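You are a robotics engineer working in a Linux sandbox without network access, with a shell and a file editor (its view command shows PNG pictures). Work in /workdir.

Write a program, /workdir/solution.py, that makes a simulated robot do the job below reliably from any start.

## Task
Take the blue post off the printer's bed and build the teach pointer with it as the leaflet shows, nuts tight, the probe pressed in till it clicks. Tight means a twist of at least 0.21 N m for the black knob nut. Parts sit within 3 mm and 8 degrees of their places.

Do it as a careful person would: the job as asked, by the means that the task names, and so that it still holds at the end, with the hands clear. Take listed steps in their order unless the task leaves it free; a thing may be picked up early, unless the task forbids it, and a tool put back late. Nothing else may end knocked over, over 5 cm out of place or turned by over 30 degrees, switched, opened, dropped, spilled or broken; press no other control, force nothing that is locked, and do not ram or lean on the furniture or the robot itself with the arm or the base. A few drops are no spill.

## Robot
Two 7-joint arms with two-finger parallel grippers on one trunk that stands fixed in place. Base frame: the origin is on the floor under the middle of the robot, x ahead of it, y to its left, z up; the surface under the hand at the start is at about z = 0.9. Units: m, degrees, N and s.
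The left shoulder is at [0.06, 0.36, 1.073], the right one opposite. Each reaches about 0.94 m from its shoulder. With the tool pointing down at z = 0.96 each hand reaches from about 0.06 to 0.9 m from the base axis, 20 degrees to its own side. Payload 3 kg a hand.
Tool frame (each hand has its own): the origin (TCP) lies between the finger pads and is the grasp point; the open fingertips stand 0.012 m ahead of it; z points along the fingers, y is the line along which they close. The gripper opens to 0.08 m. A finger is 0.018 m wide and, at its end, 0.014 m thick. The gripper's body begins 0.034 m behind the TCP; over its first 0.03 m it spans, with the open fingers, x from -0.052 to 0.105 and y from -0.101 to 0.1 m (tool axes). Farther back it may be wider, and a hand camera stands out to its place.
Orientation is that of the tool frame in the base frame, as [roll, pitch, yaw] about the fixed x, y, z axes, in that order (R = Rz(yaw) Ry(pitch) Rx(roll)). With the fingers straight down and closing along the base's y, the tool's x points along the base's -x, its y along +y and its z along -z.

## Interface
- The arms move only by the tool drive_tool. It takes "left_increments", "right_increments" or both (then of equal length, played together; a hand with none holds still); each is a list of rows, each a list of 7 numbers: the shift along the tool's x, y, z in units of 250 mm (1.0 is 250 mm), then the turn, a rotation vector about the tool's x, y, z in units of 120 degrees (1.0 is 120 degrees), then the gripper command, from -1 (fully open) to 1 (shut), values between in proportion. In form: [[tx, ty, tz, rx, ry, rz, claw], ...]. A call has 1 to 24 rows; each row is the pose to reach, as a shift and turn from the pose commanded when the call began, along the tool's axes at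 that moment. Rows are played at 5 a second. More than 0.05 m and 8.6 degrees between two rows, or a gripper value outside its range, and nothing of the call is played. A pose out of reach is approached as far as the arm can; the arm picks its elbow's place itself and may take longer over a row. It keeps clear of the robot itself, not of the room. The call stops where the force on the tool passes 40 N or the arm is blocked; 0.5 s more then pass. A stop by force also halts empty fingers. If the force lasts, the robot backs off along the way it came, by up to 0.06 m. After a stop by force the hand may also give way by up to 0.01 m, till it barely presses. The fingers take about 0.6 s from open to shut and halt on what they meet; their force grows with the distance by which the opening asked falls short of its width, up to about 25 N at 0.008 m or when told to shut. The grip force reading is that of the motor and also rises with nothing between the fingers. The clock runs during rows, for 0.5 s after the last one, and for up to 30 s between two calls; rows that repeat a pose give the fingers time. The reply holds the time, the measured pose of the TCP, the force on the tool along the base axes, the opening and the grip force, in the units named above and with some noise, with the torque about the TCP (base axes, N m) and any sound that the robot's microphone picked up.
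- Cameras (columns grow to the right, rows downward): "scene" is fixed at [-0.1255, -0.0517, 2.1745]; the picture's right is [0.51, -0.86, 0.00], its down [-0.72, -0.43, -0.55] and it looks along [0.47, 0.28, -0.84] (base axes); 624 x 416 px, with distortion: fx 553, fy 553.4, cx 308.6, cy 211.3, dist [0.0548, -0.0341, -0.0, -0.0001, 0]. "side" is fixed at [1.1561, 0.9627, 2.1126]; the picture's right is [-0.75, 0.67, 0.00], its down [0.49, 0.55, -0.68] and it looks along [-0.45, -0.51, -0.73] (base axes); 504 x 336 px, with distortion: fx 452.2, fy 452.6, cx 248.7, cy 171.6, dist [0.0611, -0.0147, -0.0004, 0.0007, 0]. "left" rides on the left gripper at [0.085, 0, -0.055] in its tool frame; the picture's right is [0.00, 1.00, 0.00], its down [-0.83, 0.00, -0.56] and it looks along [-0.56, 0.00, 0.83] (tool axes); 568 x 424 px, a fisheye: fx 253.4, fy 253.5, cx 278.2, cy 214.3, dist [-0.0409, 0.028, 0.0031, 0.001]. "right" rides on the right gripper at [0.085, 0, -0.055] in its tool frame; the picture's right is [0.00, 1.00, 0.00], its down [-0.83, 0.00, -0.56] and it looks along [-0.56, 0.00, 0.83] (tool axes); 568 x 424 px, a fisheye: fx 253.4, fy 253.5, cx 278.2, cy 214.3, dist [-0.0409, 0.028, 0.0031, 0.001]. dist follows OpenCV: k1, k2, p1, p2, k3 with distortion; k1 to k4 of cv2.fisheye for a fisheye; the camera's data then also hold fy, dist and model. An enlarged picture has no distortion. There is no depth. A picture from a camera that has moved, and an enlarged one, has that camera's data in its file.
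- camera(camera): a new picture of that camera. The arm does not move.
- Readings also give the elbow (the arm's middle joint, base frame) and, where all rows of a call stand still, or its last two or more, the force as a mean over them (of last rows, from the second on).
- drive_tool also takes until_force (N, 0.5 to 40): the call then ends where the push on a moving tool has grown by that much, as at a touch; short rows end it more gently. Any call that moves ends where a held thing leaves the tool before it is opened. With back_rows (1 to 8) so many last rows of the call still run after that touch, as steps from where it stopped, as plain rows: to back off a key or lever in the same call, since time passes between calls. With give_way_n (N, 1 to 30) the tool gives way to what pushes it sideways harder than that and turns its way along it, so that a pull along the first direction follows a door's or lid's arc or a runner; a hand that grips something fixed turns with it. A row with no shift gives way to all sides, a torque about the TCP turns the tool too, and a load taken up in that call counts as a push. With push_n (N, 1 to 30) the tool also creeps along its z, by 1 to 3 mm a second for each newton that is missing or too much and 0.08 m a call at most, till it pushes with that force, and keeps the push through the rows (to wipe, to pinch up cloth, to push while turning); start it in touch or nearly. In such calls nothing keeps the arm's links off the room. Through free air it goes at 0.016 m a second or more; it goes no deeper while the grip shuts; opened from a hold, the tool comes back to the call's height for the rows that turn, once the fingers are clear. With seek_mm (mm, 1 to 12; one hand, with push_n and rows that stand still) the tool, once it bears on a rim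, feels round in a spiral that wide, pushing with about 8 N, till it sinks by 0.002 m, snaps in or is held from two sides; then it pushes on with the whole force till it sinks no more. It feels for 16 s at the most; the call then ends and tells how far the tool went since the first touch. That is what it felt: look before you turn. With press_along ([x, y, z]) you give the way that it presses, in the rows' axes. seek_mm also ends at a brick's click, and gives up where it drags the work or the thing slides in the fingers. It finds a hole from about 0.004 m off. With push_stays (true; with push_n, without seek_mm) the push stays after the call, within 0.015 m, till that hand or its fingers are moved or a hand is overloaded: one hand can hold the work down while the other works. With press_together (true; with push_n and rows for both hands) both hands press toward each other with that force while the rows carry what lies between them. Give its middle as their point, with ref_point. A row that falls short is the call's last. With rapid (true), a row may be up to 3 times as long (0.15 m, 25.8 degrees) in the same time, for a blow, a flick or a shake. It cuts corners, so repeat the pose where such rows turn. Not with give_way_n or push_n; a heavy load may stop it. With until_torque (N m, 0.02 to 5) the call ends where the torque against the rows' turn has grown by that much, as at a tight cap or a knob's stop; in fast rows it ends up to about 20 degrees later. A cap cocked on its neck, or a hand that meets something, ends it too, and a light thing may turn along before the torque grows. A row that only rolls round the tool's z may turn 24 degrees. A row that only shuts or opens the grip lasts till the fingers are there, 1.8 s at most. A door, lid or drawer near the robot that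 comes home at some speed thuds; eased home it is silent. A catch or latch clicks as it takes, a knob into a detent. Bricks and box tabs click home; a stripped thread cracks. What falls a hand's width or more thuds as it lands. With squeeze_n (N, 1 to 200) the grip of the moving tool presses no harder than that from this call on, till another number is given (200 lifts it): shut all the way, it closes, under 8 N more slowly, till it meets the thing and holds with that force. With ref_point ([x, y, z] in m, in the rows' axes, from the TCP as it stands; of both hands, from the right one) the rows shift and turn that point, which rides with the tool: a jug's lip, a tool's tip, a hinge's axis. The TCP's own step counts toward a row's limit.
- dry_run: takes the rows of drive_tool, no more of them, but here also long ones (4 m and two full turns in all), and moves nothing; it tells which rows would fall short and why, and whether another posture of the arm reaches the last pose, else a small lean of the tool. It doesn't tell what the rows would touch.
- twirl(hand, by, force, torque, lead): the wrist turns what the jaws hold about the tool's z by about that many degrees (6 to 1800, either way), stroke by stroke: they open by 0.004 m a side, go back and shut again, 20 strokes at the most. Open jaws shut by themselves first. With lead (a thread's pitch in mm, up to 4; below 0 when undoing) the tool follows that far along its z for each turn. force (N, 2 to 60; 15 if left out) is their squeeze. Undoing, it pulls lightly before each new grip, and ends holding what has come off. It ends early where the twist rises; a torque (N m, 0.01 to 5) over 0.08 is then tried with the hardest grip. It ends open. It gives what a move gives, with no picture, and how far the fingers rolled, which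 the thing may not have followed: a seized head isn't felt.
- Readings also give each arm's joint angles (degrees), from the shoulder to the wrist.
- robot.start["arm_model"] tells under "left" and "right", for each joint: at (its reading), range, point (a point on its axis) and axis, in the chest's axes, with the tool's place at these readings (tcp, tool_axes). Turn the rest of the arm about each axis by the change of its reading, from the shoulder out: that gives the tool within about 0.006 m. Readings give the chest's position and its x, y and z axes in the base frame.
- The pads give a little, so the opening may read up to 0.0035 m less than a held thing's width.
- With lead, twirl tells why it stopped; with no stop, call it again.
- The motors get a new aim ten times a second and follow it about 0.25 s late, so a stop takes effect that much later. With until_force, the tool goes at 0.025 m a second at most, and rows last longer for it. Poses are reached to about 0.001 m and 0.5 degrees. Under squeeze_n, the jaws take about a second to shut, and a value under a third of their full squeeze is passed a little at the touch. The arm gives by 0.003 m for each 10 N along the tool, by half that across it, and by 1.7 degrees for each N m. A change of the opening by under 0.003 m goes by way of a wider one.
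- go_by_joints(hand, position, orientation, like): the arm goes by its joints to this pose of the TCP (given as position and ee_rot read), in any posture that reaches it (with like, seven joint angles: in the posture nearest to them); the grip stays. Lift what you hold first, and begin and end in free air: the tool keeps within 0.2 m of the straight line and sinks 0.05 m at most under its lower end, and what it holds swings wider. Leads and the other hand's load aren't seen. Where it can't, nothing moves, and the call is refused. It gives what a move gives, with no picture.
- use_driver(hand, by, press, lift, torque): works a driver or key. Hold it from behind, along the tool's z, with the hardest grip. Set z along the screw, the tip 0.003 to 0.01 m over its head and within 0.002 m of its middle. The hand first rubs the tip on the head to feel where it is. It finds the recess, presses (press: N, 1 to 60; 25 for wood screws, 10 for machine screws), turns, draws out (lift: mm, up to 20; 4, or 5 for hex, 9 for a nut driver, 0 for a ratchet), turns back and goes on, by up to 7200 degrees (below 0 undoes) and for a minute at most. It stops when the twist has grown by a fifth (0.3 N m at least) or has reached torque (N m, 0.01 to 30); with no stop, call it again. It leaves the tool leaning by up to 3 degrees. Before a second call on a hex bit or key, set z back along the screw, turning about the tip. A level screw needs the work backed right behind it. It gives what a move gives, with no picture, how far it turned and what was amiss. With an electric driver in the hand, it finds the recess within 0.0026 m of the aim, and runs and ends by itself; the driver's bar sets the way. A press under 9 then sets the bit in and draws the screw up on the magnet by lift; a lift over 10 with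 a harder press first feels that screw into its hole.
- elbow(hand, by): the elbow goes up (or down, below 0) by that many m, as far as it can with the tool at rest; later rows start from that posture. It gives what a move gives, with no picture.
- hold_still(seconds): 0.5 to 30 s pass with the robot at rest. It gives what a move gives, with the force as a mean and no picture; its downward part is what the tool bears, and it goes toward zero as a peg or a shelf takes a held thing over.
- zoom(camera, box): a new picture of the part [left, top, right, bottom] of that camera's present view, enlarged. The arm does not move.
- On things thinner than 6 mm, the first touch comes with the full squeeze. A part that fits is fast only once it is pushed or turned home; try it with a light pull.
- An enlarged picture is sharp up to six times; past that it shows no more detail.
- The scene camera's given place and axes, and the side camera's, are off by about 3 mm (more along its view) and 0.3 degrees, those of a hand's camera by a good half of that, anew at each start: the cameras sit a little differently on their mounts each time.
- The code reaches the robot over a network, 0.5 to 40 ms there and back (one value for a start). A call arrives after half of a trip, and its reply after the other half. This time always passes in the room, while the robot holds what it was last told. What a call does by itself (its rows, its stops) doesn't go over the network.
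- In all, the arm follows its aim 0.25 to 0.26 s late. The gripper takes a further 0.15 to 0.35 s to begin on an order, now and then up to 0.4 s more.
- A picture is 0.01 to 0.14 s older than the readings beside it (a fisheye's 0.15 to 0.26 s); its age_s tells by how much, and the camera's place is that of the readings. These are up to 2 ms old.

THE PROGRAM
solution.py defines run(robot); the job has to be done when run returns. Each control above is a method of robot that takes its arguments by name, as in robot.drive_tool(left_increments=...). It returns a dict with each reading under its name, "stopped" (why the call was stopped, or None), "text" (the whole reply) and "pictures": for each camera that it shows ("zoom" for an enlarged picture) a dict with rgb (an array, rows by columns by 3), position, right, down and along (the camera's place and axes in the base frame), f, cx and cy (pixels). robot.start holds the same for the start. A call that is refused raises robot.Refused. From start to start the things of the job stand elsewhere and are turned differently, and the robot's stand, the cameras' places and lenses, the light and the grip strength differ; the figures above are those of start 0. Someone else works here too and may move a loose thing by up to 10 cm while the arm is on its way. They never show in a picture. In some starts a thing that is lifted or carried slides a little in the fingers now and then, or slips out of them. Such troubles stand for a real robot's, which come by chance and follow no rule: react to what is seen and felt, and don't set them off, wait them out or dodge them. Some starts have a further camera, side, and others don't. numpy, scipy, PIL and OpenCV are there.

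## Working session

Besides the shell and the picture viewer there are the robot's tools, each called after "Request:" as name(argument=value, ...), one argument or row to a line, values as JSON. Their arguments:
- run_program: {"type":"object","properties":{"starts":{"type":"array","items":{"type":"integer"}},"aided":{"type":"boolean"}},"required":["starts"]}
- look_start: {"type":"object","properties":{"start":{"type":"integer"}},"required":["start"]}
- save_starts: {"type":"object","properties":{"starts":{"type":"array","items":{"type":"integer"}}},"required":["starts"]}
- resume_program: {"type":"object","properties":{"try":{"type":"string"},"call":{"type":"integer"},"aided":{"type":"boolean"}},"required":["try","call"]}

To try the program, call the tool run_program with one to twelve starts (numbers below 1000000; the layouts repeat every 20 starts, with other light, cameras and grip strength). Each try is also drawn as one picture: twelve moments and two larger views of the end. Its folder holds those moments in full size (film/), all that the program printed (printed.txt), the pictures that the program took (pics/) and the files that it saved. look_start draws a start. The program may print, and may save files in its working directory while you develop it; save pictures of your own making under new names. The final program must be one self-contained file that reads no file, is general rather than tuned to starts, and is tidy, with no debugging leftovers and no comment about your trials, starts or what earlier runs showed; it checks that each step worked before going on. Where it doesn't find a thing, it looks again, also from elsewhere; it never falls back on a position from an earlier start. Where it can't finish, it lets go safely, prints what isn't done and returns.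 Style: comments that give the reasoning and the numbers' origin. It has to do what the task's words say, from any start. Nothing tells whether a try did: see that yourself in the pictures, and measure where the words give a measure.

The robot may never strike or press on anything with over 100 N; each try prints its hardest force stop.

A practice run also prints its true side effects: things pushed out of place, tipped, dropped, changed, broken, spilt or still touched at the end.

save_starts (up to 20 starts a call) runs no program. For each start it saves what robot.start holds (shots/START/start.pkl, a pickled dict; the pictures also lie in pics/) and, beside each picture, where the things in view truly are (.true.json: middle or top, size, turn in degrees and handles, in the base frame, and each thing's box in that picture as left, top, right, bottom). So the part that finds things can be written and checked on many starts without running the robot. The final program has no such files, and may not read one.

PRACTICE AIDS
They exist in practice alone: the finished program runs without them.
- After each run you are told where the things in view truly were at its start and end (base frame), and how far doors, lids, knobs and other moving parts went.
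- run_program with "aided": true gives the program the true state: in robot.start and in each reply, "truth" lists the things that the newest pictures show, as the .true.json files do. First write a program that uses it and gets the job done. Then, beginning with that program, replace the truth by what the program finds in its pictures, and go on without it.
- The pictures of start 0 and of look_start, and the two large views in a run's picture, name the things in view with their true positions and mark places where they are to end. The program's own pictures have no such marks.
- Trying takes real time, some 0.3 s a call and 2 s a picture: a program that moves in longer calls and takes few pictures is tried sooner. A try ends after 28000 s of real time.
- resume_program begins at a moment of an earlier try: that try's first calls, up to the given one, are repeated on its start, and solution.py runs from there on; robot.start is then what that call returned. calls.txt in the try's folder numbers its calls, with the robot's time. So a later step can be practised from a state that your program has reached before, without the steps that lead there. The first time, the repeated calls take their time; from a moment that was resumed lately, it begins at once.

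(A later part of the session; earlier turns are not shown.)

Request:
run_program(
  starts=[161,163,165,167,169,171,173,175,177,179],
)

```text
start 161: the program ran to its end; ended at 1320 s after 710 calls; force stops 0; side effects: none; picture: runs/055_start161/film.png
truly, at the start (base frame, m): blue printed part middle [0.717, 0.008, 1.058], turned 12.0 degrees; pin adapter middle [0.3, 0.17, 0.915], turned -70.0 degrees; clamp yoke middle [0.385, 0.14, 0.919], turned -90.0 degrees; grip collar middle [0.404, -0.144, 0.93], turned -43.0 degrees; nose cap middle [0.295, 0.09, 0.923], turned -90.0 degrees; tip guard middle [0.277, -0.161, 0.927], turned -60.0 degrees; black knob nut middle [0.254, -0.252, 0.913], turned -140.0 degrees; black knob nut middle [0.418, -0.345, 0.909], turned -6.0 degrees; steel probe middle [0.38, -0.225, 0.93], turned -90.0 degrees; stop key middle [0.6, -0.294, 1.061], slid to -0.0 (shut 0.0, open 0.003); head cable chain middle [0.707, 0.058, 1.22], slid to 0.0 (shut 0.0, open 0.055); print key middle [0.6, -0.257, 1.061], slid to -0.0 (shut 0.0, open 0.003); feed key middle [0.6, -0.294, 1.03], slid to -0.0 (shut 0.0, open 0.003); heat key middle [0.6, -0.257, 1.03], slid to -0.0 (shut 0.0, open 0.003); home key middle [0.6, -0.294, 0.999], slid to -0.0 (shut 0.0, open 0.003); filament printer middle [0.752, -0.049, 1.181], turned -90.0 degrees
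truly, at the end (base frame, m): blue printed part middle [0.349, -0.02, 1.011], turned -93.0 degrees; pin adapter middle [0.349, -0.021, 0.941], turned -93.0 degrees; clamp yoke middle [0.349, -0.02, 0.977], turned 88.0 degrees; grip collar middle [0.349, -0.02, 1.008], turned -15.0 degrees; nose cap middle [0.349, -0.021, 1.075], turned -122.0 degrees; tip guard middle [0.349, -0.02, 1.118], turned -33.0 degrees; black knob nut middle [0.346, -0.078, 0.992], turned 85.0 degrees; black knob nut middle [0.351, 0.038, 0.992], turned 39.0 degrees; steel probe middle [0.349, -0.02, 1.111], turned -122.0 degrees; pointer leaflet middle [0.329, 0.513, 1.033], turned -89.0 degrees; bed adhesive spray trigger middle [0.52, 0.719, 1.08], turned to -0.0 degrees (shut 0.0, open 20.0); bed adhesive spray middle [0.53, 0.69, 1.012], turned -70.0 degrees
truly, parts that move: stop key slides from 0 (shut) to 3 (open) mm: -0 at the start, -0 to -0 on the way, -0 at the end; head cable chain slides from 0 (shut) to 55 (open) mm: 0 at the start, 0 to 0 on the way, 0 at the end; print key slides from 0 (shut) to 3 (open) mm: -0 at the start, -0 to -0 on the way, -0 at the end; feed key slides from 0 (shut) to 3 (open) mm: -0 at the start, -0 to -0 on the way, -0 at the end; heat key slides from 0 (shut) to 3 (open) mm: -0 at the start, -0 to -0 on the way, -0 at the end; home key slides from 0 (shut) to 3 (open) mm: -0 at the start, -0 to -0 on the way, -0 at the end; printer gantry slides from 0 (shut) to 168 (open) mm: 0 at the start, 0 to 0.1 on the way, 0.1 at the end; print head slides from 0 (shut) to 110 (open) mm: 0 at the start, 0 to 0 on the way, 0 at the end
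Trouble: the right arm refused: it found no way there; nothing moved
A nut is tightened to 0.26 N m.
Trouble: the left arm did not get to [ 0.246 -0.223  0.964]: None
Trouble: the left arm did not get to [ 0.246 -0.223  0.964]: None
A nut is tightened to 0.26 N m.
The teach pointer is built.

start 163: the program ran to its end; ended at 1287 s after 689 calls; force stops 0; side effects: none; picture: runs/055_start163/film.png
truly, at the start (base frame, m): blue printed part middle [0.698, 0.121, 1.058], turned 91.0 degrees; pin adapter middle [0.3, 0.293, 0.915], turned 53.0 degrees; clamp yoke middle [0.385, 0.24, 0.919], turned -90.0 degrees; grip collar middle [0.379, -0.213, 0.926], turned 52.0 degrees; nose cap middle [0.307, 0.199, 0.923], turned 21.0 degrees; tip guard middle [0.408, -0.092, 0.927], turned -63.0 degrees; black knob nut middle [0.222, -0.045, 0.911], turned -102.0 degrees; black knob nut middle [0.272, 0.082, 0.913], turned 164.0 degrees; steel probe middle [0.38, -0.125, 0.93], turned -90.0 degrees; print key middle [0.604, -0.157, 1.061], slid to -0.0 (shut 0.0, open 0.003); stop key middle [0.604, -0.193, 1.061], slid to -0.0 (shut 0.0, open 0.003); heat key middle [0.604, -0.157, 1.03], slid to -0.0 (shut 0.0, open 0.003); head cable chain middle [0.71, 0.159, 1.22], slid to 0.0 (shut 0.0, open 0.055); feed key middle [0.604, -0.193, 1.03], slid to -0.0 (shut 0.0, open 0.003); bed key middle [0.604, -0.157, 0.999], slid to -0.0 (shut 0.0, open 0.003); home key middle [0.604, -0.193, 0.999], slid to -0.0 (shut 0.0, open 0.003)
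truly, at the end (base frame, m): blue printed part middle [0.351, 0.078, 1.011], turned -92.0 degrees; pin adapter middle [0.351, 0.079, 0.941], turned -92.0 degrees; clamp yoke middle [0.351, 0.078, 0.977], turned 88.0 degrees; grip collar middle [0.351, 0.078, 1.008], turned -55.0 degrees; nose cap middle [0.351, 0.078, 1.075], turned -11.0 degrees; tip guard middle [0.353, 0.078, 1.118], turned -19.0 degrees; black knob nut middle [0.352, 0.137, 0.992], turned -72.0 degrees; black knob nut middle [0.349, 0.021, 0.992], turned -127.0 degrees; steel probe middle [0.352, 0.078, 1.111], turned -107.0 degrees; pointer leaflet middle [0.328, 0.608, 1.033], turned -87.0 degrees; bed adhesive spray trigger middle [0.52, 0.819, 1.08], turned to -0.0 degrees (shut 0.0, open 20.0)
truly, parts that move: print key slides from 0 (shut) to 3 (open) mm: -0 at the start, -0 to -0 on the way, -0 at the end; stop key slides from 0 (shut) to 3 (open) mm: -0 at the start, -0 to -0 on the way, -0 at the end; heat key slides from 0 (shut) to 3 (open) mm: -0 at the start, -0 to -0 on the way, -0 at the end; head cable chain slides from 0 (shut) to 55 (open) mm: 0 at the start, 0 to 0 on the way, 0 at the end; feed key slides from 0 (shut) to 3 (open) mm: -0 at the start, -0 to -0 on the way, -0 at the end; bed key slides from 0 (shut) to 3 (open) mm: -0 at the start, -0 to -0 on the way, -0 at the end; home key slides from 0 (shut) to 3 (open) mm: -0 at the start, -0 to -0 on the way, -0 at the end; laptop lid turns from 0 (shut) to 135 (open) degrees: 128.1 at the start, 128.1 to 128.1 on the way, 128.1 at the end
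A nut is tightened to 0.28 N m.
Trouble: there is no room for the hand at the knob nut
Trouble: the right arm refused: it found no way there; nothing moved
A nut is tightened to 0.26 N m.
The teach pointer is built.

start 165: the program ran to its end; ended at 1189 s after 651 calls; force stops 0; side effects: none; picture: runs/055_start165/film.png
truly, at the start (base frame, m): blue printed part middle [0.822, -0.008, 1.058], turned -37.0 degrees; pin adapter middle [0.424, 0.183, 0.915], turned 61.0 degrees; clamp yoke middle [0.535, 0.14, 0.919], turned -90.0 degrees; grip collar middle [0.53, -0.155, 0.93], turned -90.0 degrees; nose cap middle [0.425, 0.103, 0.923], turned -70.0 degrees; tip guard middle [0.405, -0.029, 0.927], turned 73.0 degrees; black knob nut middle [0.554, -0.335, 0.909], turned 143.0 degrees; black knob nut middle [0.612, -0.166, 0.909], turned -90.0 degrees; steel probe middle [0.53, -0.225, 0.93], turned -90.0 degrees; head cable chain middle [0.846, 0.057, 1.22], slid to 0.0 (shut 0.0, open 0.055); print key middle [0.736, -0.257, 1.061], slid to -0.0 (shut 0.0, open 0.003); stop key middle [0.735, -0.294, 1.061], slid to -0.0 (shut 0.0, open 0.003); printer gantry middle [0.893, -0.022, 1.219], slid to 0.0 (shut 0.0, open 0.168); heat key middle [0.736, -0.257, 1.03], slid to -0.0 (shut 0.0, open 0.003); feed key middle [0.735, -0.294, 1.03], slid to -0.0 (shut 0.0, open 0.003); hex key middle [0.65, 0.09, 0.902], turned -78.0 degrees
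truly, at the end (base frame, m): blue printed part middle [0.505, -0.022, 1.011], turned -94.0 degrees; pin adapter middle [0.504, -0.023, 0.941], turned -94.0 degrees; clamp yoke middle [0.505, -0.023, 0.977], turned -94.0 degrees; grip collar middle [0.504, -0.022, 1.008], turned -93.0 degrees; nose cap middle [0.504, -0.023, 1.075], turned -89.0 degrees; tip guard middle [0.504, -0.023, 1.118], turned 84.0 degrees; black knob nut middle [0.5, -0.081, 0.992], turned 108.0 degrees; black knob nut middle [0.508, 0.035, 0.992], turned 14.0 degrees; steel probe middle [0.504, -0.023, 1.111], turned -49.0 degrees; pointer leaflet middle [0.478, 0.499, 1.033], turned -92.0 degrees
truly, parts that move: head cable chain slides from 0 (shut) to 55 (open) mm: 0 at the start, 0 to 0 on the way, 0 at the end; print key slides from 0 (shut) to 3 (open) mm: -0 at the start, -0 to -0 on the way, -0 at the end; stop key slides from 0 (shut) to 3 (open) mm: -0 at the start, -0 to -0 on the way, -0 at the end; printer gantry slides from 0 (shut) to 168 (open) mm: 0 at the start, 0 to 0.1 on the way, 0.1 at the end; heat key slides from 0 (shut) to 3 (open) mm: -0 at the start, -0 to -0 on the way, -0 at the end; feed key slides from 0 (shut) to 3 (open) mm: -0 at the start, -0 to -0 on the way, -0 at the end; print bed slides from 0 (shut) to 170 (open) mm: 170 at the start, 170 to 170 on the way, 170 at the end; print head slides from 0 (shut) to 110 (open) mm: 0 at the start, 0 to 0 on the way, 0 at the end
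A nut is tightened to 0.27 N m.
A nut is tightened to 0.31 N m.
The teach pointer is built.

start 167: the program ran to its end; ended at 1157 s after 663 calls; force stops 0; side effects: blue part is still touched; picture: runs/055_start167/film.png
truly, at the start (base frame, m): blue printed part middle [0.696, 0.087, 1.058], turned -90.0 degrees; pin adapter middle [0.3, 0.27, 0.915], turned -70.0 degrees; clamp yoke middle [0.385, 0.24, 0.919], turned -90.0 degrees; grip collar middle [0.366, -0.042, 0.93], turned -95.0 degrees; nose cap middle [0.465, 0.164, 0.919], turned -128.0 degrees; tip guard middle [0.461, -0.002, 0.923], turned -38.0 degrees; black knob nut middle [0.261, 0.079, 0.913], turned 162.0 degrees; black knob nut middle [0.426, 0.065, 0.913], turned 79.0 degrees; steel probe middle [0.38, -0.125, 0.93], turned -90.0 degrees; stop key middle [0.604, -0.193, 1.061], slid to -0.0 (shut 0.0, open 0.003); feed key middle [0.604, -0.193, 1.03], slid to -0.0 (shut 0.0, open 0.003); print key middle [0.604, -0.157, 1.061], slid to -0.0 (shut 0.0, open 0.003); home key middle [0.604, -0.193, 0.999], slid to -0.0 (shut 0.0, open 0.003); bench scale tare button middle [0.649, -0.405, 0.919], slid to -0.0 (shut 0.0, open 0.002); bench scale middle [0.735, -0.35, 0.909], turned -90.0 degrees; heat key middle [0.604, -0.157, 1.03], slid to -0.0 (shut 0.0, open 0.003)
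truly, at the end (base frame, m): blue printed part middle [0.079, -0.002, 0.764], turned -119.0 degrees; pin adapter middle [0.35, 0.079, 0.941], turned -90.0 degrees; clamp yoke middle [0.385, 0.24, 0.919], turned -90.0 degrees; grip collar middle [0.366, -0.042, 0.93], turned -95.0 degrees; nose cap middle [0.465, 0.164, 0.919], turned -128.0 degrees; tip guard middle [0.461, -0.002, 0.923], turned -38.0 degrees; black knob nut middle [0.278, 0.072, 0.915], turned 90.0 degrees; black knob nut middle [0.426, 0.065, 0.913], turned 79.0 degrees; steel probe middle [0.38, -0.125, 0.93], turned -90.0 degrees; pointer leaflet middle [0.329, 0.612, 1.033], turned -91.0 degrees; bed adhesive spray trigger middle [0.52, 0.819, 1.08], turned to -0.0 degrees (shut 0.0, open 20.0)
truly, parts that move: stop key slides from 0 (shut) to 3 (open) mm: -0 at the start, -0 to -0 on the way, -0 at the end; feed key slides from 0 (shut) to 3 (open) mm: -0 at the start, -0 to -0 on the way, -0 at the end; print key slides from 0 (shut) to 3 (open) mm: -0 at the start, -0 to -0 on the way, -0 at the end; home key slides from 0 (shut) to 3 (open) mm: -0 at the start, -0 to -0 on the way, -0 at the end; bench scale tare button slides from 0 (shut) to 2 (open) mm: -0 at the start, -0 to -0 on the way, -0 at the end; heat key slides from 0 (shut) to 3 (open) mm: -0 at the start, -0 to -0 on the way, -0 at the end; head cable chain slides from 0 (shut) to 55 (open) mm: 0 at the start, 0 to 0 on the way, 0 at the end; laptop lid turns from 0 (shut) to 135 (open) degrees: 128.1 at the start, 128.1 to 128.1 on the way, 128.1 at the end
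Trouble: the blue post slipped out of the fingers
Trouble: the blue post was not found
Trouble: the blue post was not found
Trouble: the blue post was not found
Trouble: the blue post was not found
Trouble: the blue post was not found
Trouble: the blue post was not found
Trouble: the blue post was not found
Not done: the blue post is not built in; the yoke is not built in; the knob nut is not built in; the knob nut is not built in; the collar is not built in; the cap is not built in; the probe is not built in; the guard is not built in

start 169: the program ran to its end; ended at 1140 s after 627 calls; force stops 0; side effects: none; picture: runs/055_start169/film.png
truly, at the start (base frame, m): blue printed part middle [0.696, -0.013, 1.058], turned -90.0 degrees; pin adapter middle [0.319, -0.152, 0.915], turned -17.0 degrees; clamp yoke middle [0.385, 0.14, 0.919], turned -90.0 degrees; grip collar middle [0.409, -0.154, 0.93], turned -117.0 degrees; nose cap middle [0.464, 0.202, 0.919], turned 71.0 degrees; tip guard middle [0.424, -0.291, 0.923], turned -147.0 degrees; black knob nut middle [0.302, -0.293, 0.91], turned 116.0 degrees; black knob nut middle [0.407, -0.35, 0.909], turned 163.0 degrees; steel probe middle [0.38, -0.225, 0.93], turned -90.0 degrees; stop key middle [0.604, -0.293, 1.061], slid to -0.0 (shut 0.0, open 0.003); print key middle [0.604, -0.257, 1.061], slid to -0.0 (shut 0.0, open 0.003); feed key middle [0.604, -0.293, 1.03], slid to -0.0 (shut 0.0, open 0.003); heat key middle [0.604, -0.257, 1.03], slid to -0.0 (shut 0.0, open 0.003); home key middle [0.604, -0.293, 0.999], slid to -0.0 (shut 0.0, open 0.003); bed key middle [0.604, -0.257, 0.999], slid to -0.0 (shut 0.0, open 0.003); filament printer middle [0.755, -0.048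, 1.181], turned -90.0 degrees
truly, at the end (base frame, m): blue printed part middle [0.349, -0.019, 1.011], turned 30.0 degrees; pin adapter middle [0.35, -0.019, 0.941], turned -90.0 degrees; clamp yoke middle [0.35, -0.019, 0.977], turned 90.0 degrees; grip collar middle [0.35, -0.019, 1.008], turned -87.0 degrees; nose cap middle [0.349, -0.019, 1.075], turned 116.0 degrees; tip guard middle [0.35, -0.02, 1.118], turned -161.0 degrees; black knob nut middle [0.35, -0.077, 0.992], turned -65.0 degrees; black knob nut middle [0.349, 0.039, 0.992], turned 112.0 degrees; steel probe middle [0.35, -0.02, 1.111], turned -59.0 degrees; pointer leaflet middle [0.331, 0.518, 1.033], turned -90.0 degrees; bed adhesive spray middle [0.53, 0.69, 1.012], turned -70.0 degrees
truly, parts that move: stop key slides from 0 (shut) to 3 (open) mm: -0 at the start, -0 to -0 on the way, -0 at the end; print key slides from 0 (shut) to 3 (open) mm: -0 at the start, -0 to -0 on the way, -0 at the end; feed key slides from 0 (shut) to 3 (open) mm: -0 at the start, -0 to -0 on the way, -0 at the end; heat key slides from 0 (shut) to 3 (open) mm: -0 at the start, -0 to -0 on the way, -0 at the end; home key slides from 0 (shut) to 3 (open) mm: -0 at the start, -0 to -0 on the way, -0 at the end; bed key slides from 0 (shut) to 3 (open) mm: -0 at the start, -0 to -0 on the way, -0 at the end; head cable chain slides from 0 (shut) to 55 (open) mm: 0 at the start, 0 to 0 on the way, 0 at the end; printer gantry slides from 0 (shut) to 168 (open) mm: 0 at the start, 0 to 0 on the way, 0 at the end
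A nut is tightened to 0.31 N m.
A nut is tightened to 0.33 N m.
The teach pointer is built.

start 171: the program ran to its end; ended at 1065 s after 590 calls; force stops 0; side effects: none; picture: runs/055_start171/film.png
truly, at the start (base frame, m): blue printed part middle [0.701, 0.031, 1.058], turned 85.0 degrees; pin adapter middle [0.328, 0.173, 0.915], turned 103.0 degrees; clamp yoke middle [0.435, 0.14, 0.919], turned -90.0 degrees; grip collar middle [0.421, -0.171, 0.93], turned -80.0 degrees; nose cap middle [0.344, 0.268, 0.919], turned -170.0 degrees; tip guard middle [0.505, -0.096, 0.923], turned -152.0 degrees; black knob nut middle [0.458, -0.342, 0.909], turned 114.0 degrees; black knob nut middle [0.377, -0.363, 0.909], turned -164.0 degrees; steel probe middle [0.43, -0.225, 0.93], turned -90.0 degrees; print key middle [0.654, -0.257, 1.061], slid to -0.0 (shut 0.0, open 0.003); stop key middle [0.654, -0.294, 1.061], slid to -0.0 (shut 0.0, open 0.003); heat key middle [0.654, -0.257, 1.03], slid to -0.0 (shut 0.0, open 0.003); feed key middle [0.654, -0.294, 1.03], slid to -0.0 (shut 0.0, open 0.003); bed key middle [0.654, -0.257, 0.999], slid to -0.0 (shut 0.0, open 0.003); home key middle [0.654, -0.294, 0.999], slid to -0.0 (shut 0.0, open 0.003); printer power switch middle [0.652, -0.257, 0.967], turned to 14.0 degrees (shut -14.0, open 14.0)
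truly, at the end (base frame, m): blue printed part middle [0.399, -0.02, 1.011], turned -89.0 degrees; pin adapter middle [0.399, -0.02, 0.941], turned -90.0 degrees; clamp yoke middle [0.398, -0.019, 0.977], turned -90.0 degrees; grip collar middle [0.399, -0.02, 1.008], turned -65.0 degrees; nose cap middle [0.399, -0.02, 1.075], turned -141.0 degrees; tip guard middle [0.399, -0.019, 1.118], turned 163.0 degrees; black knob nut middle [0.399, 0.039, 0.992], turned -165.0 degrees; black knob nut middle [0.399, -0.077, 0.992], turned 138.0 degrees; steel probe middle [0.399, -0.02, 1.111], turned -61.0 degrees; pointer leaflet middle [0.396, 0.515, 1.033], turned -89.0 degrees; bed adhesive spray trigger middle [0.57, 0.719, 1.08], turned to -0.0 degrees (shut 0.0, open 20.0)
truly, parts that move: print key slides from 0 (shut) to 3 (open) mm: -0 at the start, -0 to -0 on the way, -0 at the end; stop key slides from 0 (shut) to 3 (open) mm: -0 at the start, -0 to -0 on the way, -0 at the end; heat key slides from 0 (shut) to 3 (open) mm: -0 at the start, -0 to -0 on the way, -0 at the end; feed key slides from 0 (shut) to 3 (open) mm: -0 at the start, -0 to -0 on the way, -0 at the end; bed key slides from 0 (shut) to 3 (open) mm: -0 at the start, -0 to -0 on the way, -0 at the end; home key slides from 0 (shut) to 3 (open) mm: -0 at the start, -0 to -0 on the way, -0 at the end; printer power switch turns from -14 (shut) to 14 (open) degrees: 14 at the start, 14 to 14 on the way, 14 at the end; head cable chain slides from 0 (shut) to 55 (open) mm: 0 at the start, 0 to 0 on the way, 0 at the end
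A nut is tightened to 0.27 N m.
A nut is tightened to 0.28 N m.
The teach pointer is built.

start 173: the program ran to its end; ended at 1390 s after 805 calls; force stops 0; side effects: none; picture: runs/055_start173/film.png
truly, at the start (base frame, m): blue printed part middle [0.808, -0.053, 1.058], turned 39.0 degrees; pin adapter middle [0.431, 0.206, 0.915], turned 92.0 degrees; clamp yoke middle [0.535, 0.14, 0.919], turned -90.0 degrees; grip collar middle [0.476, -0.316, 0.926], turned 3.0 degrees; nose cap middle [0.62, 0.008, 0.919], turned -138.0 degrees; tip guard middle [0.576, -0.184, 0.927], turned -97.0 degrees; black knob nut middle [0.567, -0.138, 0.913], turned 68.0 degrees; black knob nut middle [0.406, -0.186, 0.913], turned 178.0 degrees; steel probe middle [0.53, -0.225, 0.93], turned -90.0 degrees; stop key middle [0.743, -0.294, 1.061], slid to -0.0 (shut 0.0, open 0.003); print key middle [0.744, -0.257, 1.061], slid to -0.0 (shut 0.0, open 0.003); feed key middle [0.743, -0.294, 1.03], slid to -0.0 (shut 0.0, open 0.003); heat key middle [0.744, -0.257, 1.03], slid to -0.0 (shut 0.0, open 0.003); home key middle [0.743, -0.294, 0.999], slid to -0.0 (shut 0.0, open 0.003); bed key middle [0.744, -0.257, 0.999], slid to -0.0 (shut 0.0, open 0.003); head cable chain middle [0.854, 0.056, 1.22], slid to 0.0 (shut 0.0, open 0.055)
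truly, at the end (base frame, m): blue printed part middle [0.503, -0.022, 1.011], turned -94.0 degrees; pin adapter middle [0.504, -0.022, 0.941], turned -94.0 degrees; clamp yoke middle [0.503, -0.022, 0.977], turned -94.0 degrees; grip collar middle [0.503, -0.023, 1.008], turned 14.0 degrees; nose cap middle [0.503, -0.023, 1.075], turned -172.0 degrees; tip guard middle [0.503, -0.022, 1.118], turned -101.0 degrees; black knob nut middle [0.499, -0.08, 0.992], turned -30.0 degrees; black knob nut middle [0.507, 0.036, 0.992], turned -70.0 degrees; steel probe middle [0.503, -0.022, 1.111], turned -109.0 degrees; pointer leaflet middle [0.467, 0.525, 1.033], turned -91.0 degrees
truly, parts that move: stop key slides from 0 (shut) to 3 (open) mm: -0 at the start, -0 to -0 on the way, -0 at the end; print key slides from 0 (shut) to 3 (open) mm: -0 at the start, -0 to -0 on the way, -0 at the end; feed key slides from 0 (shut) to 3 (open) mm: -0 at the start, -0 to -0 on the way, -0 at the end; heat key slides from 0 (shut) to 3 (open) mm: -0 at the start, -0 to -0 on the way, -0 at the end; home key slides from 0 (shut) to 3 (open) mm: -0 at the start, -0 to -0 on the way, -0 at the end; bed key slides from 0 (shut) to 3 (open) mm: -0 at the start, -0 to -0 on the way, -0 at the end; head cable chain slides from 0 (shut) to 55 (open) mm: 0 at the start, 0 to 0 on the way, 0 at the end; laptop lid turns from 0 (shut) to 135 (open) degrees: 128.1 at the start, 128.1 to 128.1 on the way, 128.1 at the end
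A nut is tightened to 0.27 N m.
A nut is tightened to 0.26 N m.
Trouble: the collar is not where it was
The teach pointer is built.

start 175: the program ran to its end; ended at 1321 s after 748 calls; force stops 0; side effects: none; picture: runs/055_start175/film.png
truly, at the start (base frame, m): blue printed part middle [0.662, 0.105, 1.058], turned -132.0 degrees; pin adapter middle [0.293, 0.328, 0.915], turned 116.0 degrees; clamp yoke middle [0.385, 0.29, 0.919], turned -90.0 degrees; grip collar middle [0.372, -0.021, 0.93], turned -104.0 degrees; nose cap middle [0.295, 0.24, 0.923], turned -90.0 degrees; tip guard middle [0.261, -0.089, 0.927], turned 171.0 degrees; black knob nut middle [0.353, -0.152, 0.909], turned 145.0 degrees; black knob nut middle [0.256, 0.054, 0.913], turned 108.0 degrees; steel probe middle [0.38, -0.075, 0.93], turned -90.0 degrees; print key middle [0.604, -0.107, 1.061], slid to -0.0 (shut 0.0, open 0.003); stop key middle [0.604, -0.144, 1.061], slid to -0.0 (shut 0.0, open 0.003); heat key middle [0.604, -0.107, 1.03], slid to -0.0 (shut 0.0, open 0.003); feed key middle [0.604, -0.144, 1.03], slid to -0.0 (shut 0.0, open 0.003); bed key middle [0.604, -0.107, 0.999], slid to -0.0 (shut 0.0, open 0.003); home key middle [0.604, -0.144, 0.999], slid to -0.0 (shut 0.0, open 0.003); head cable chain middle [0.71, 0.209, 1.22], slid to 0.0 (shut 0.0, open 0.055)
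truly, at the end (base frame, m): blue printed part middle [0.354, 0.131, 1.011], turned 28.0 degrees; pin adapter middle [0.354, 0.131, 0.941], turned -92.0 degrees; clamp yoke middle [0.354, 0.131, 0.977], turned -91.0 degrees; grip collar middle [0.355, 0.131, 1.008], turned -76.0 degrees; nose cap middle [0.355, 0.131, 1.075], turned -76.0 degrees; tip guard middle [0.355, 0.132, 1.118], turned 169.0 degrees; black knob nut middle [0.352, 0.073, 0.992], turned 156.0 degrees; black knob nut middle [0.356, 0.189, 0.992], turned -10.0 degrees; steel probe middle [0.355, 0.131, 1.111], turned -107.0 degrees; pointer leaflet middle [0.332, 0.635, 1.033], turned -86.0 degrees
truly, parts that move: print key slides from 0 (shut) to 3 (open) mm: -0 at the start, -0 to -0 on the way, -0 at the end; stop key slides from 0 (shut) to 3 (open) mm: -0 at the start, -0 to -0 on the way, -0 at the end; heat key slides from 0 (shut) to 3 (open) mm: -0 at the start, -0 to -0 on the way, -0 at the end; feed key slides from 0 (shut) to 3 (open) mm: -0 at the start, -0 to -0 on the way, -0 at the end; bed key slides from 0 (shut) to 3 (open) mm: -0 at the start, -0 to -0 on the way, -0 at the end; home key slides from 0 (shut) to 3 (open) mm: -0 at the start, -0 to -0 on the way, -0 at the end; head cable chain slides from 0 (shut) to 55 (open) mm: 0 at the start, 0 to 0 on the way, 0 at the end; laptop lid turns from 0 (shut) to 135 (open) degrees: 128.1 at the start, 128.1 to 128.1 on the way, 128.1 at the end
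A nut is tightened to 0.28 N m.
Trouble: the right arm refused: it found no way there; nothing moved
A nut is tightened to 0.28 N m.
The teach pointer is built.

start 177: the program ran to its end; ended at 1181 s after 650 calls; force stops 0; side effects: none; picture: runs/055_start177/film.png
truly, at the start (base frame, m): blue printed part middle [0.659, -0.031, 1.058], turned -173.0 degrees; pin adapter middle [0.277, 0.205, 0.915], turned 68.0 degrees; clamp yoke middle [0.385, 0.14, 0.919], turned -90.0 degrees; grip collar middle [0.33, -0.148, 0.93], turned -52.0 degrees; nose cap middle [0.265, 0.062, 0.923], turned -146.0 degrees; tip guard middle [0.457, -0.237, 0.923], turned -156.0 degrees; black knob nut middle [0.347, -0.264, 0.913], turned 79.0 degrees; black knob nut middle [0.399, -0.294, 0.909], turned -13.0 degrees; steel probe middle [0.38, -0.225, 0.93], turned -90.0 degrees; stop key middle [0.604, -0.293, 1.061], slid to -0.0 (shut 0.0, open 0.003); print key middle [0.604, -0.257, 1.061], slid to -0.0 (shut 0.0, open 0.003); feed key middle [0.604, -0.293, 1.03], slid to -0.0 (shut 0.0, open 0.003); heat key middle [0.604, -0.257, 1.03], slid to -0.0 (shut 0.0, open 0.003); home key middle [0.604, -0.293, 0.999], slid to -0.0 (shut 0.0, open 0.003); filament printer middle [0.755, -0.048, 1.181], turned -90.0 degrees; bed key middle [0.604, -0.257, 0.999], slid to -0.0 (shut 0.0, open 0.003)
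truly, at the end (base frame, m): blue printed part middle [0.352, -0.019, 1.011], turned 27.0 degrees; pin adapter middle [0.352, -0.02, 0.941], turned -93.0 degrees; clamp yoke middle [0.352, -0.019, 0.977], turned 87.0 degrees; grip collar middle [0.352, -0.019, 1.008], turned -40.0 degrees; nose cap middle [0.352, -0.019, 1.075], turned -162.0 degrees; tip guard middle [0.354, -0.019, 1.118], turned -129.0 degrees; black knob nut middle [0.355, 0.039, 0.992], turned -170.0 degrees; black knob nut middle [0.349, -0.077, 0.992], turned -27.0 degrees; steel probe middle [0.353, -0.019, 1.111], turned -107.0 degrees; pointer leaflet middle [0.347, 0.492, 1.033], turned -91.0 degrees; bed adhesive spray middle [0.53, 0.69, 1.012], turned -70.0 degrees
truly, parts that move: stop key slides from 0 (shut) to 3 (open) mm: -0 at the start, -0 to -0 on the way, -0 at the end; print key slides from 0 (shut) to 3 (open) mm: -0 at the start, -0 to -0 on the way, -0 at the end; feed key slides from 0 (shut) to 3 (open) mm: -0 at the start, -0 to -0 on the way, -0 at the end; heat key slides from 0 (shut) to 3 (open) mm: -0 at the start, -0 to -0 on the way, -0 at the end; home key slides from 0 (shut) to 3 (open) mm: -0 at the start, -0 to -0 on the way, -0 at the end; bed key slides from 0 (shut) to 3 (open) mm: -0 at the start, -0 to -0 on the way, -0 at the end; head cable chain slides from 0 (shut) to 55 (open) mm: 0 at the start, 0 to 0 on the way, 0 at the end; printer gantry slides from 0 (shut) to 168 (open) mm: 0.1 at the start, 0.1 to 0.1 on the way, 0.1 at the end
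A nut is tightened to 0.29 N m.
A nut is tightened to 0.26 N m.
The teach pointer is built.

start 179: the program ran to its end; ended at 1132 s after 605 calls; force stops 0; side effects: none; picture: runs/055_start179/film.png
truly, at the start (base frame, m): blue printed part middle [0.862, -0.007, 1.058], turned 130.0 degrees; pin adapter middle [0.5, 0.22, 0.915], turned -70.0 degrees; clamp yoke middle [0.585, 0.19, 0.919], turned -90.0 degrees; grip collar middle [0.58, -0.105, 0.93], turned -90.0 degrees; nose cap middle [0.495, 0.14, 0.923], turned -90.0 degrees; tip guard middle [0.467, 0.034, 0.927], turned 10.0 degrees; black knob nut middle [0.423, 0.101, 0.911], turned -116.0 degrees; black knob nut middle [0.577, -0.245, 0.909], turned 150.0 degrees; steel probe middle [0.58, -0.175, 0.93], turned -90.0 degrees; print key middle [0.804, -0.207, 1.061], slid to -0.0 (shut 0.0, open 0.003); stop key middle [0.804, -0.243, 1.061], slid to -0.0 (shut 0.0, open 0.003); heat key middle [0.804, -0.207, 1.03], slid to -0.0 (shut 0.0, open 0.003); feed key middle [0.804, -0.243, 1.03], slid to -0.0 (shut 0.0, open 0.003); bed key middle [0.804, -0.207, 0.999], slid to -0.0 (shut 0.0, open 0.003); home key middle [0.804, -0.243, 0.999], slid to -0.0 (shut 0.0, open 0.003); flange stand middle [0.55, 0.03, 0.946], turned -90.0 degrees
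truly, at the end (base frame, m): blue printed part middle [0.551, 0.029, 1.011], turned 148.0 degrees; pin adapter middle [0.552, 0.029, 0.941], turned -92.0 degrees; clamp yoke middle [0.552, 0.029, 0.977], turned -92.0 degrees; grip collar middle [0.551, 0.029, 1.008], turned -77.0 degrees; nose cap middle [0.551, 0.029, 1.075], turned -106.0 degrees; tip guard middle [0.551, 0.03, 1.118], turned 8.0 degrees; black knob nut middle [0.554, 0.087, 0.992], turned -21.0 degrees; black knob nut middle [0.55, -0.029, 0.992], turned 164.0 degrees; steel probe middle [0.551, 0.03, 1.111], turned -107.0 degrees; pointer leaflet middle [0.533, 0.545, 1.033], turned -85.0 degrees
truly, parts that move: print key slides from 0 (shut) to 3 (open) mm: -0 at the start, -0 to -0 on the way, -0 at the end; stop key slides from 0 (shut) to 3 (open) mm: -0 at the start, -0 to -0 on the way, -0 at the end; heat key slides from 0 (shut) to 3 (open) mm: -0 at the start, -0 to -0 on the way, -0 at the end; feed key slides from 0 (shut) to 3 (open) mm: -0 at the start, -0 to -0 on the way, -0 at the end; bed key slides from 0 (shut) to 3 (open) mm: -0 at the start, -0 to -0 on the way, -0 at the end; home key slides from 0 (shut) to 3 (open) mm: -0 at the start, -0 to -0 on the way, -0 at the end; head cable chain slides from 0 (shut) to 55 (open) mm: 0 at the start, 0 to 0 on the way, 0 at the end; print bed slides from 0 (shut) to 170 (open) mm: 170 at the start, 170 to 170 on the way, 170 at the end
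A nut is tightened to 0.30 N m.
A nut is tightened to 0.30 N m.
The teach pointer is built.
```

```bash
cd /workdir && md5sum solution.py && wc -l solution.py && ls runs | tail -15 && ls runs/055_start167 && cat runs/055_start167/printed.txt | tail -60
```

```text
f00ffd751072e5853602a20823c55165  solution.py
2339 solution.py
051_start154
051_start156
052_start154
053_start148
054_start148
055_start161
055_start163
055_start165
055_start167
055_start169
055_start171
055_start173
055_start175
055_start177
055_start179
calls.txt
film
film.png
pics
printed.txt
solution.py
Trouble: the blue post slipped out of the fingers
Trouble: the blue post was not found
Trouble: the blue post was not found
Trouble: the blue post was not found
Trouble: the blue post was not found
Trouble: the blue post was not found
Trouble: the blue post was not found
Trouble: the blue post was not found
Not done: the blue post is not built in; the yoke is not built in; the knob nut is not built in; the knob nut is not built in; the collar is not built in; the cap is not built in; the probe is not built in; the guard is not built in
```

View /workdir/runs/055_start167/film.png

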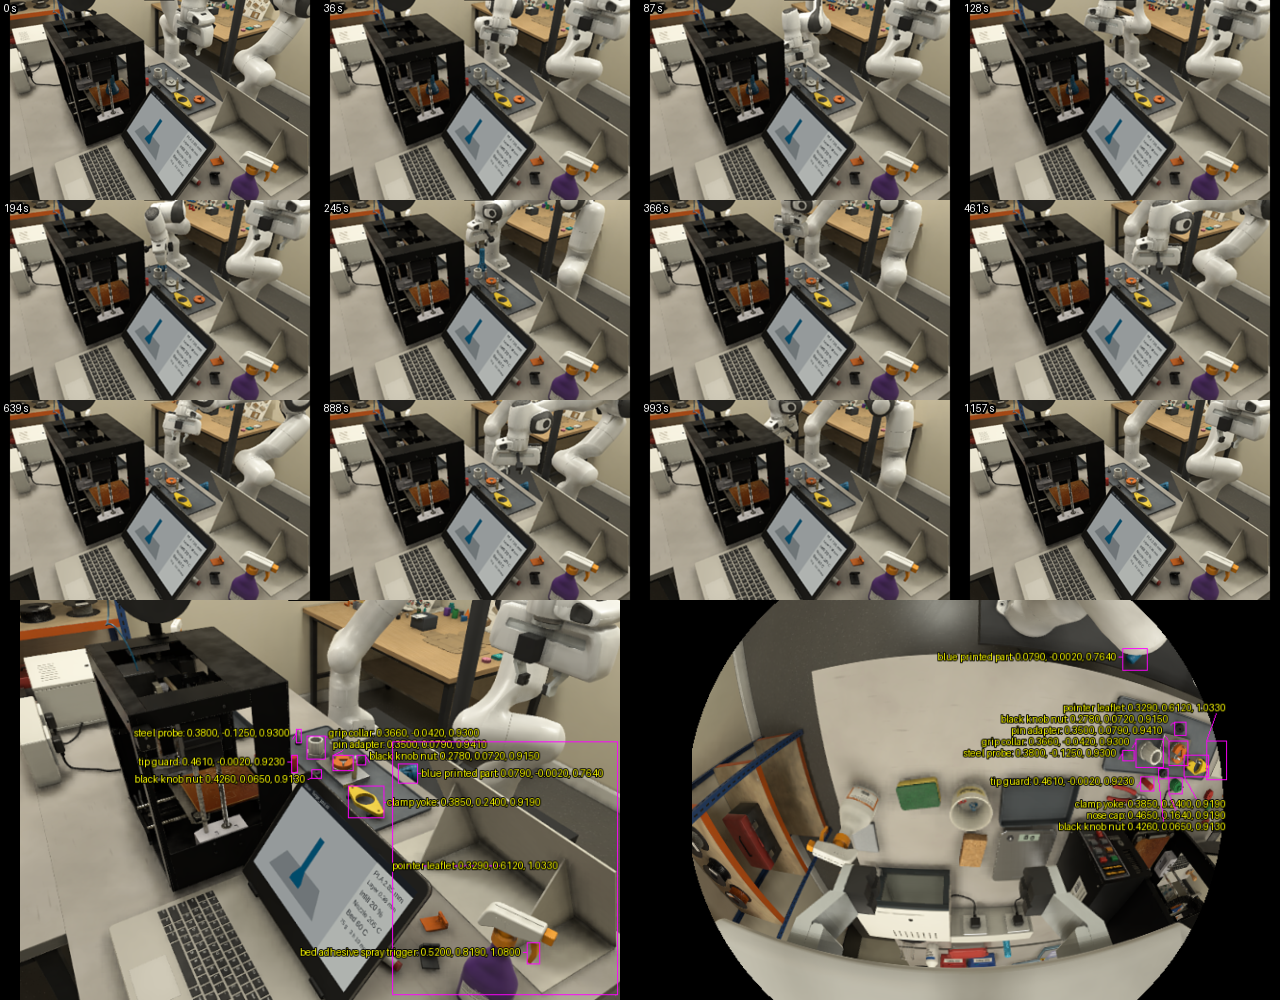

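```bash
cd /workdir && sed -n 1,200p runs/055_start167/calls.txt | cut -c1-220 | awk '{print}' | sed -n 40,130p; ls runs/055_start167/film; ls runs/055_start167/pics | head -80
```

```text
40 55.5 s zoom
41 87.5 s go_by_joints
42 88.5 s hold_still
43 88.5 s zoom
44 91.5 s go_by_joints
45 92.5 s hold_still
46 92.5 s zoom
47 94.6 s go_by_joints
48 95.6 s hold_still
49 95.6 s zoom
50 98.4 s go_by_joints
51 99.4 s hold_still
52 99.5 s zoom
53 101.7 s go_by_joints
54 102.7 s hold_still
55 102.8 s zoom
56 105.5 s go_by_joints
57 106.5 s hold_still
58 106.5 s zoom
59 109.1 s go_by_joints
60 110.1 s hold_still
61 110.1 s zoom
62 113.6 s go_by_joints
63 114.7 s hold_still
64 114.7 s zoom
65 120.2 s go_by_joints
66 121.2 s hold_still
67 121.2 s zoom
68 124.0 s go_by_joints
69 125.1 s hold_still
70 125.1 s zoom
71 127.9 s go_by_joints
72 130.1 s go_by_joints
73 131.2 s hold_still
74 131.2 s zoom
75 133.5 s go_by_joints
76 134.5 s hold_still
77 134.6 s zoom
78 140.2 s go_by_joints
79 141.9 s go_by_joints
80 143.8 s drive_tool
81 145.7 s drive_tool
82 146.7 s hold_still
83 146.8 s zoom
84 147.8 s drive_tool
85 150.4 s drive_tool
86 151.7 s drive_tool
87 153.0 s drive_tool
88 154.4 s drive_tool
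89 155.4 s hold_still
90 155.4 s zoom
91 162.0 s drive_tool
92 162.8 s go_by_joints
93 165.3 s go_by_joints
94 167.8 s go_by_joints
95 170.2 s go_by_joints
96 172.9 s drive_tool
97 174.0 s hold_still
98 174.0 s zoom
99 176.0 s drive_tool
100 179.6 s drive_tool
101 180.9 s drive_tool
102 183.2 s drive_tool
103 192.5 s drive_tool
104 194.2 s go_by_joints
105 195.8 s go_by_joints
106 197.5 s drive_tool
107 198.8 s drive_tool
108 199.9 s hold_still
109 199.9 s zoom
110 201.0 s drive_tool
111 203.6 s drive_tool
112 205.1 s drive_tool
113 206.9 s drive_tool
114 208.3 s drive_tool
115 209.3 s hold_still
116 209.3 s zoom
117 211.0 s drive_tool
118 213.0 s go_by_joints
119 215.8 s drive_tool
120 216.8 s hold_still
121 216.8 s zoom
122 217.7 s drive_tool
123 219.7 s drive_tool
124 220.8 s hold_still
125 220.8 s zoom
126 223.6 s drive_tool
127 224.7 s drive_tool
128 227.1 s drive_tool
129 228.1 s hold_still
130 228.1 s zoom
00_0s.png
01_36s.png
02_87s.png
03_128s.png
04_194s.png
05_245s.png
06_366s.png
07_461s.png
08_639s.png
09_888s.png
10_993s.png
11_1157s.png
000_left.json
000_left.png
000_right.json
000_right.png
000_scene.json
000_scene.png
000_side.json
000_side.png
008_left.json
008_left.png
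012_zoom.json
012_zoom.png
016_zoom.json
016_zoom.png
017_left.json
017_left.png
025_zoom.json
025_zoom.png
029_zoom.json
029_zoom.png
030_right.json
030_right.png
034_zoom.json
034_zoom.png
035_zoom.json
035_zoom.png
039_zoom.json
039_zoom.png
040_zoom.json
040_zoom.png
043_zoom.json
043_zoom.png
044_zoom.json
044_zoom.png
048_zoom.json
048_zoom.png
049_zoom.json
049_zoom.png
053_zoom.json
053_zoom.png
057_zoom.json
057_zoom.png
060_zoom.json
060_zoom.png
064_zoom.json
064_zoom.png
067_zoom.json
067_zoom.png
071_zoom.json
071_zoom.png
074_zoom.json
074_zoom.png
078_zoom.json
078_zoom.png
082_zoom.json
082_zoom.png
085_zoom.json
085_zoom.png
090_zoom.json
090_zoom.png
093_zoom.json
093_zoom.png
100_zoom.json
100_zoom.png
108_zoom.json
108_zoom.png
118_zoom.json
118_zoom.png
131_zoom.json
131_zoom.png
139_zoom.json
139_zoom.png
145_zoom.json
145_zoom.png
149_zoom.json
149_zoom.png
154_zoom.json
154_zoom.png
166_zoom.json
166_zoom.png
```

View /workdir/runs/055_start161/film.png

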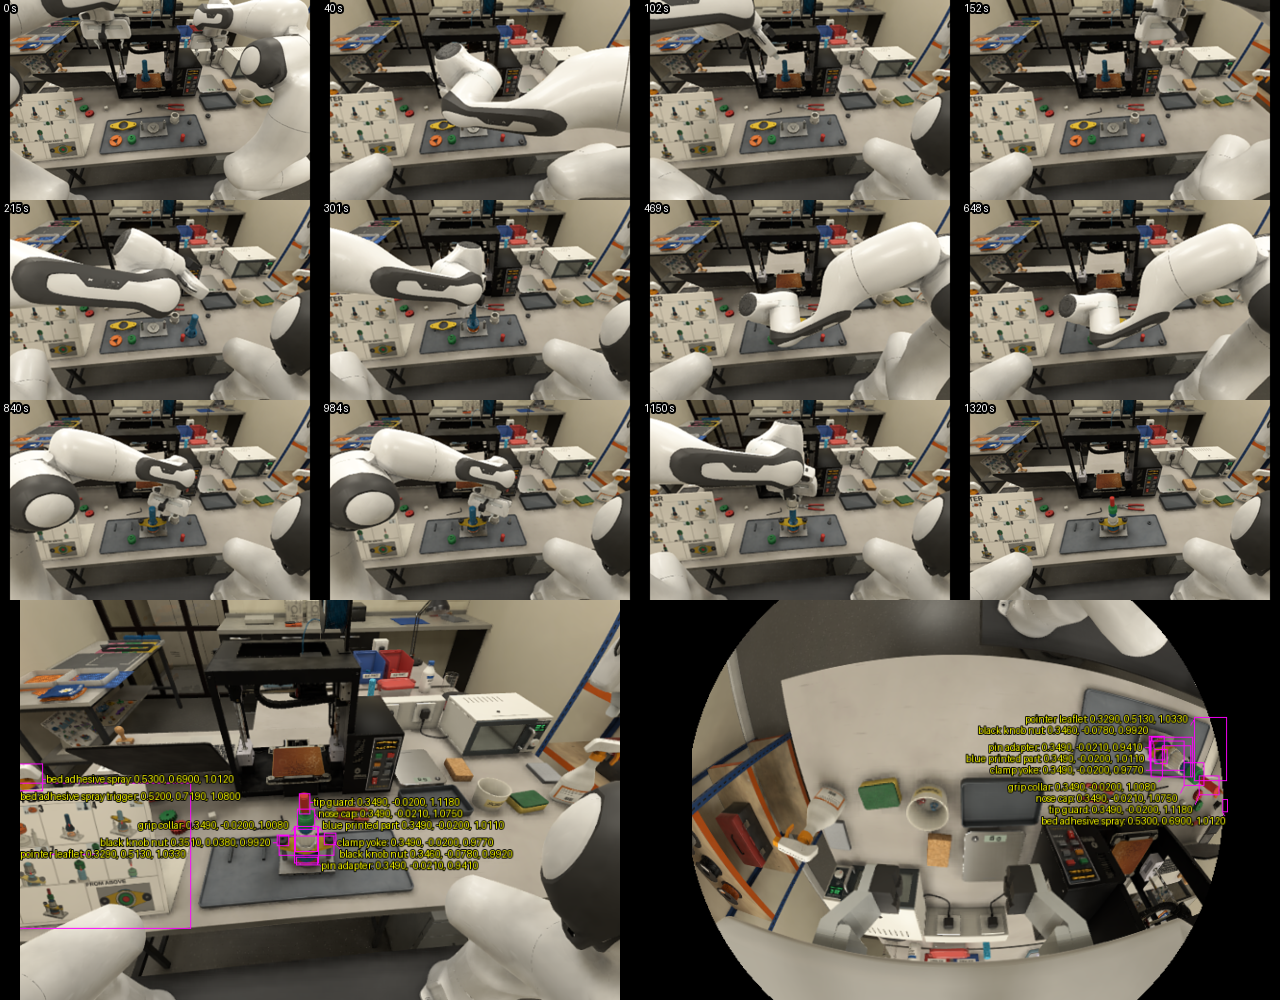

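```bash
cd /workdir && sed -n 130,185p runs/055_start167/calls.txt | cut -c1-200; ls runs/055_start167/pics | grep png | sed -n 38,60p; grep -n "def " src/80_job* | head -120
```

```text
130 228.1 s zoom
131 232.1 s drive_tool
132 234.3 s go_by_joints
133 236.5 s go_by_joints
134 238.3 s go_by_joints
135 240.2 s go_by_joints
136 242.0 s go_by_joints
137 243.6 s drive_tool
138 244.9 s drive_tool
139 245.9 s hold_still
140 245.9 s zoom
141 247.0 s drive_tool
142 249.6 s drive_tool
143 250.9 s drive_tool
144 252.2 s drive_tool
145 253.6 s drive_tool
146 254.6 s hold_still
147 254.6 s zoom
148 257.4 s drive_tool
149 259.7 s go_by_joints
150 261.0 s drive_tool
151 263.2 s go_by_joints
152 264.2 s hold_still
153 264.2 s zoom
154 270.1 s go_by_joints
155 271.6 s drive_tool
156 272.7 s hold_still
157 272.7 s zoom
158 277.2 s go_by_joints
159 281.0 s go_by_joints
160 282.1 s hold_still
161 282.1 s zoom
162 284.0 s drive_tool
163 285.6 s go_by_joints
164 287.1 s go_by_joints
165 289.1 s drive_tool
166 290.1 s hold_still
167 290.1 s zoom
168 292.0 s go_by_joints
169 293.4 s go_by_joints
170 295.0 s drive_tool
171 296.0 s hold_still
172 296.0 s zoom
173 303.3 s go_by_joints
174 304.3 s hold_still
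175 304.3 s zoom
176 310.1 s go_by_joints
177 311.1 s hold_still
178 311.1 s zoom
179 311.2 s zoom
180 312.9 s go_by_joints
181 313.9 s hold_still
182 313.9 s zoom
183 313.9 s zoom
184 315.8 s go_by_joints
185 316.8 s hold_still
149_zoom.png
154_zoom.png
166_zoom.png
173_zoom.png
180_zoom.png
184_zoom.png
189_zoom.png
195_zoom.png
201_zoom.png
204_zoom.png
208_zoom.png
209_zoom.png
212_zoom.png
213_zoom.png
216_zoom.png
217_zoom.png
220_zoom.png
221_zoom.png
227_zoom.png
228_zoom.png
233_zoom.png
234_zoom.png
238_zoom.png
16:def moved_with(change, stops):
20:def height_of_load(arm):
25:    def __init__(self, robot):
30:    def require_room(self, arm, part, stops):
34:    def close_in(self, arm, tool):
43:    def let_go(self, arm):
53:    def pick(self, part, way):
77:    def line_up(self, arm, way, held, place_of, also=np.zeros((0, 3))):
96:    def set_down(self, arm, way):
105:    def put(self, arm, goals):
117:    def free_hands(self):
127:    def move_on(self, part, goals):
139:    def put_aside(self, part):
142:    def push(self, part):
160:    def exact_seat(self, part, view, planned):
177:    def insert(self, arm, way):
200:    def sink(self, arm, level):
208:    def lower(self, arm, level):
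223:    def lower_yoke(self, arm, level):
245:    def press_probe(self, arm, level):
260:    def screw(self, arm, centre, degrees, press=0.0, **options):
265:    def start_nut(self, arm, stops):
277:    def turn_home(self, arm, centre, stroke):
289:    def turn_lightly(self, arm, centre, stroke):
300:    def run_down(self, arm, nut, seat, tool, stroke):
307:        def astray():
330:    def tighten(self, nut):
352:    def attempt(self, step, *arguments):
363:    def persist(self, step, *arguments, tries):
370:    def look_round(self):
383:    def take_off_bed(self, post):
391:    def make_room(self, part):
396:    def advance(self, part):
411:    def recover(self, thoroughly):
419:    def assemble(self):
429:    def build(self):
435:def run(robot):
```

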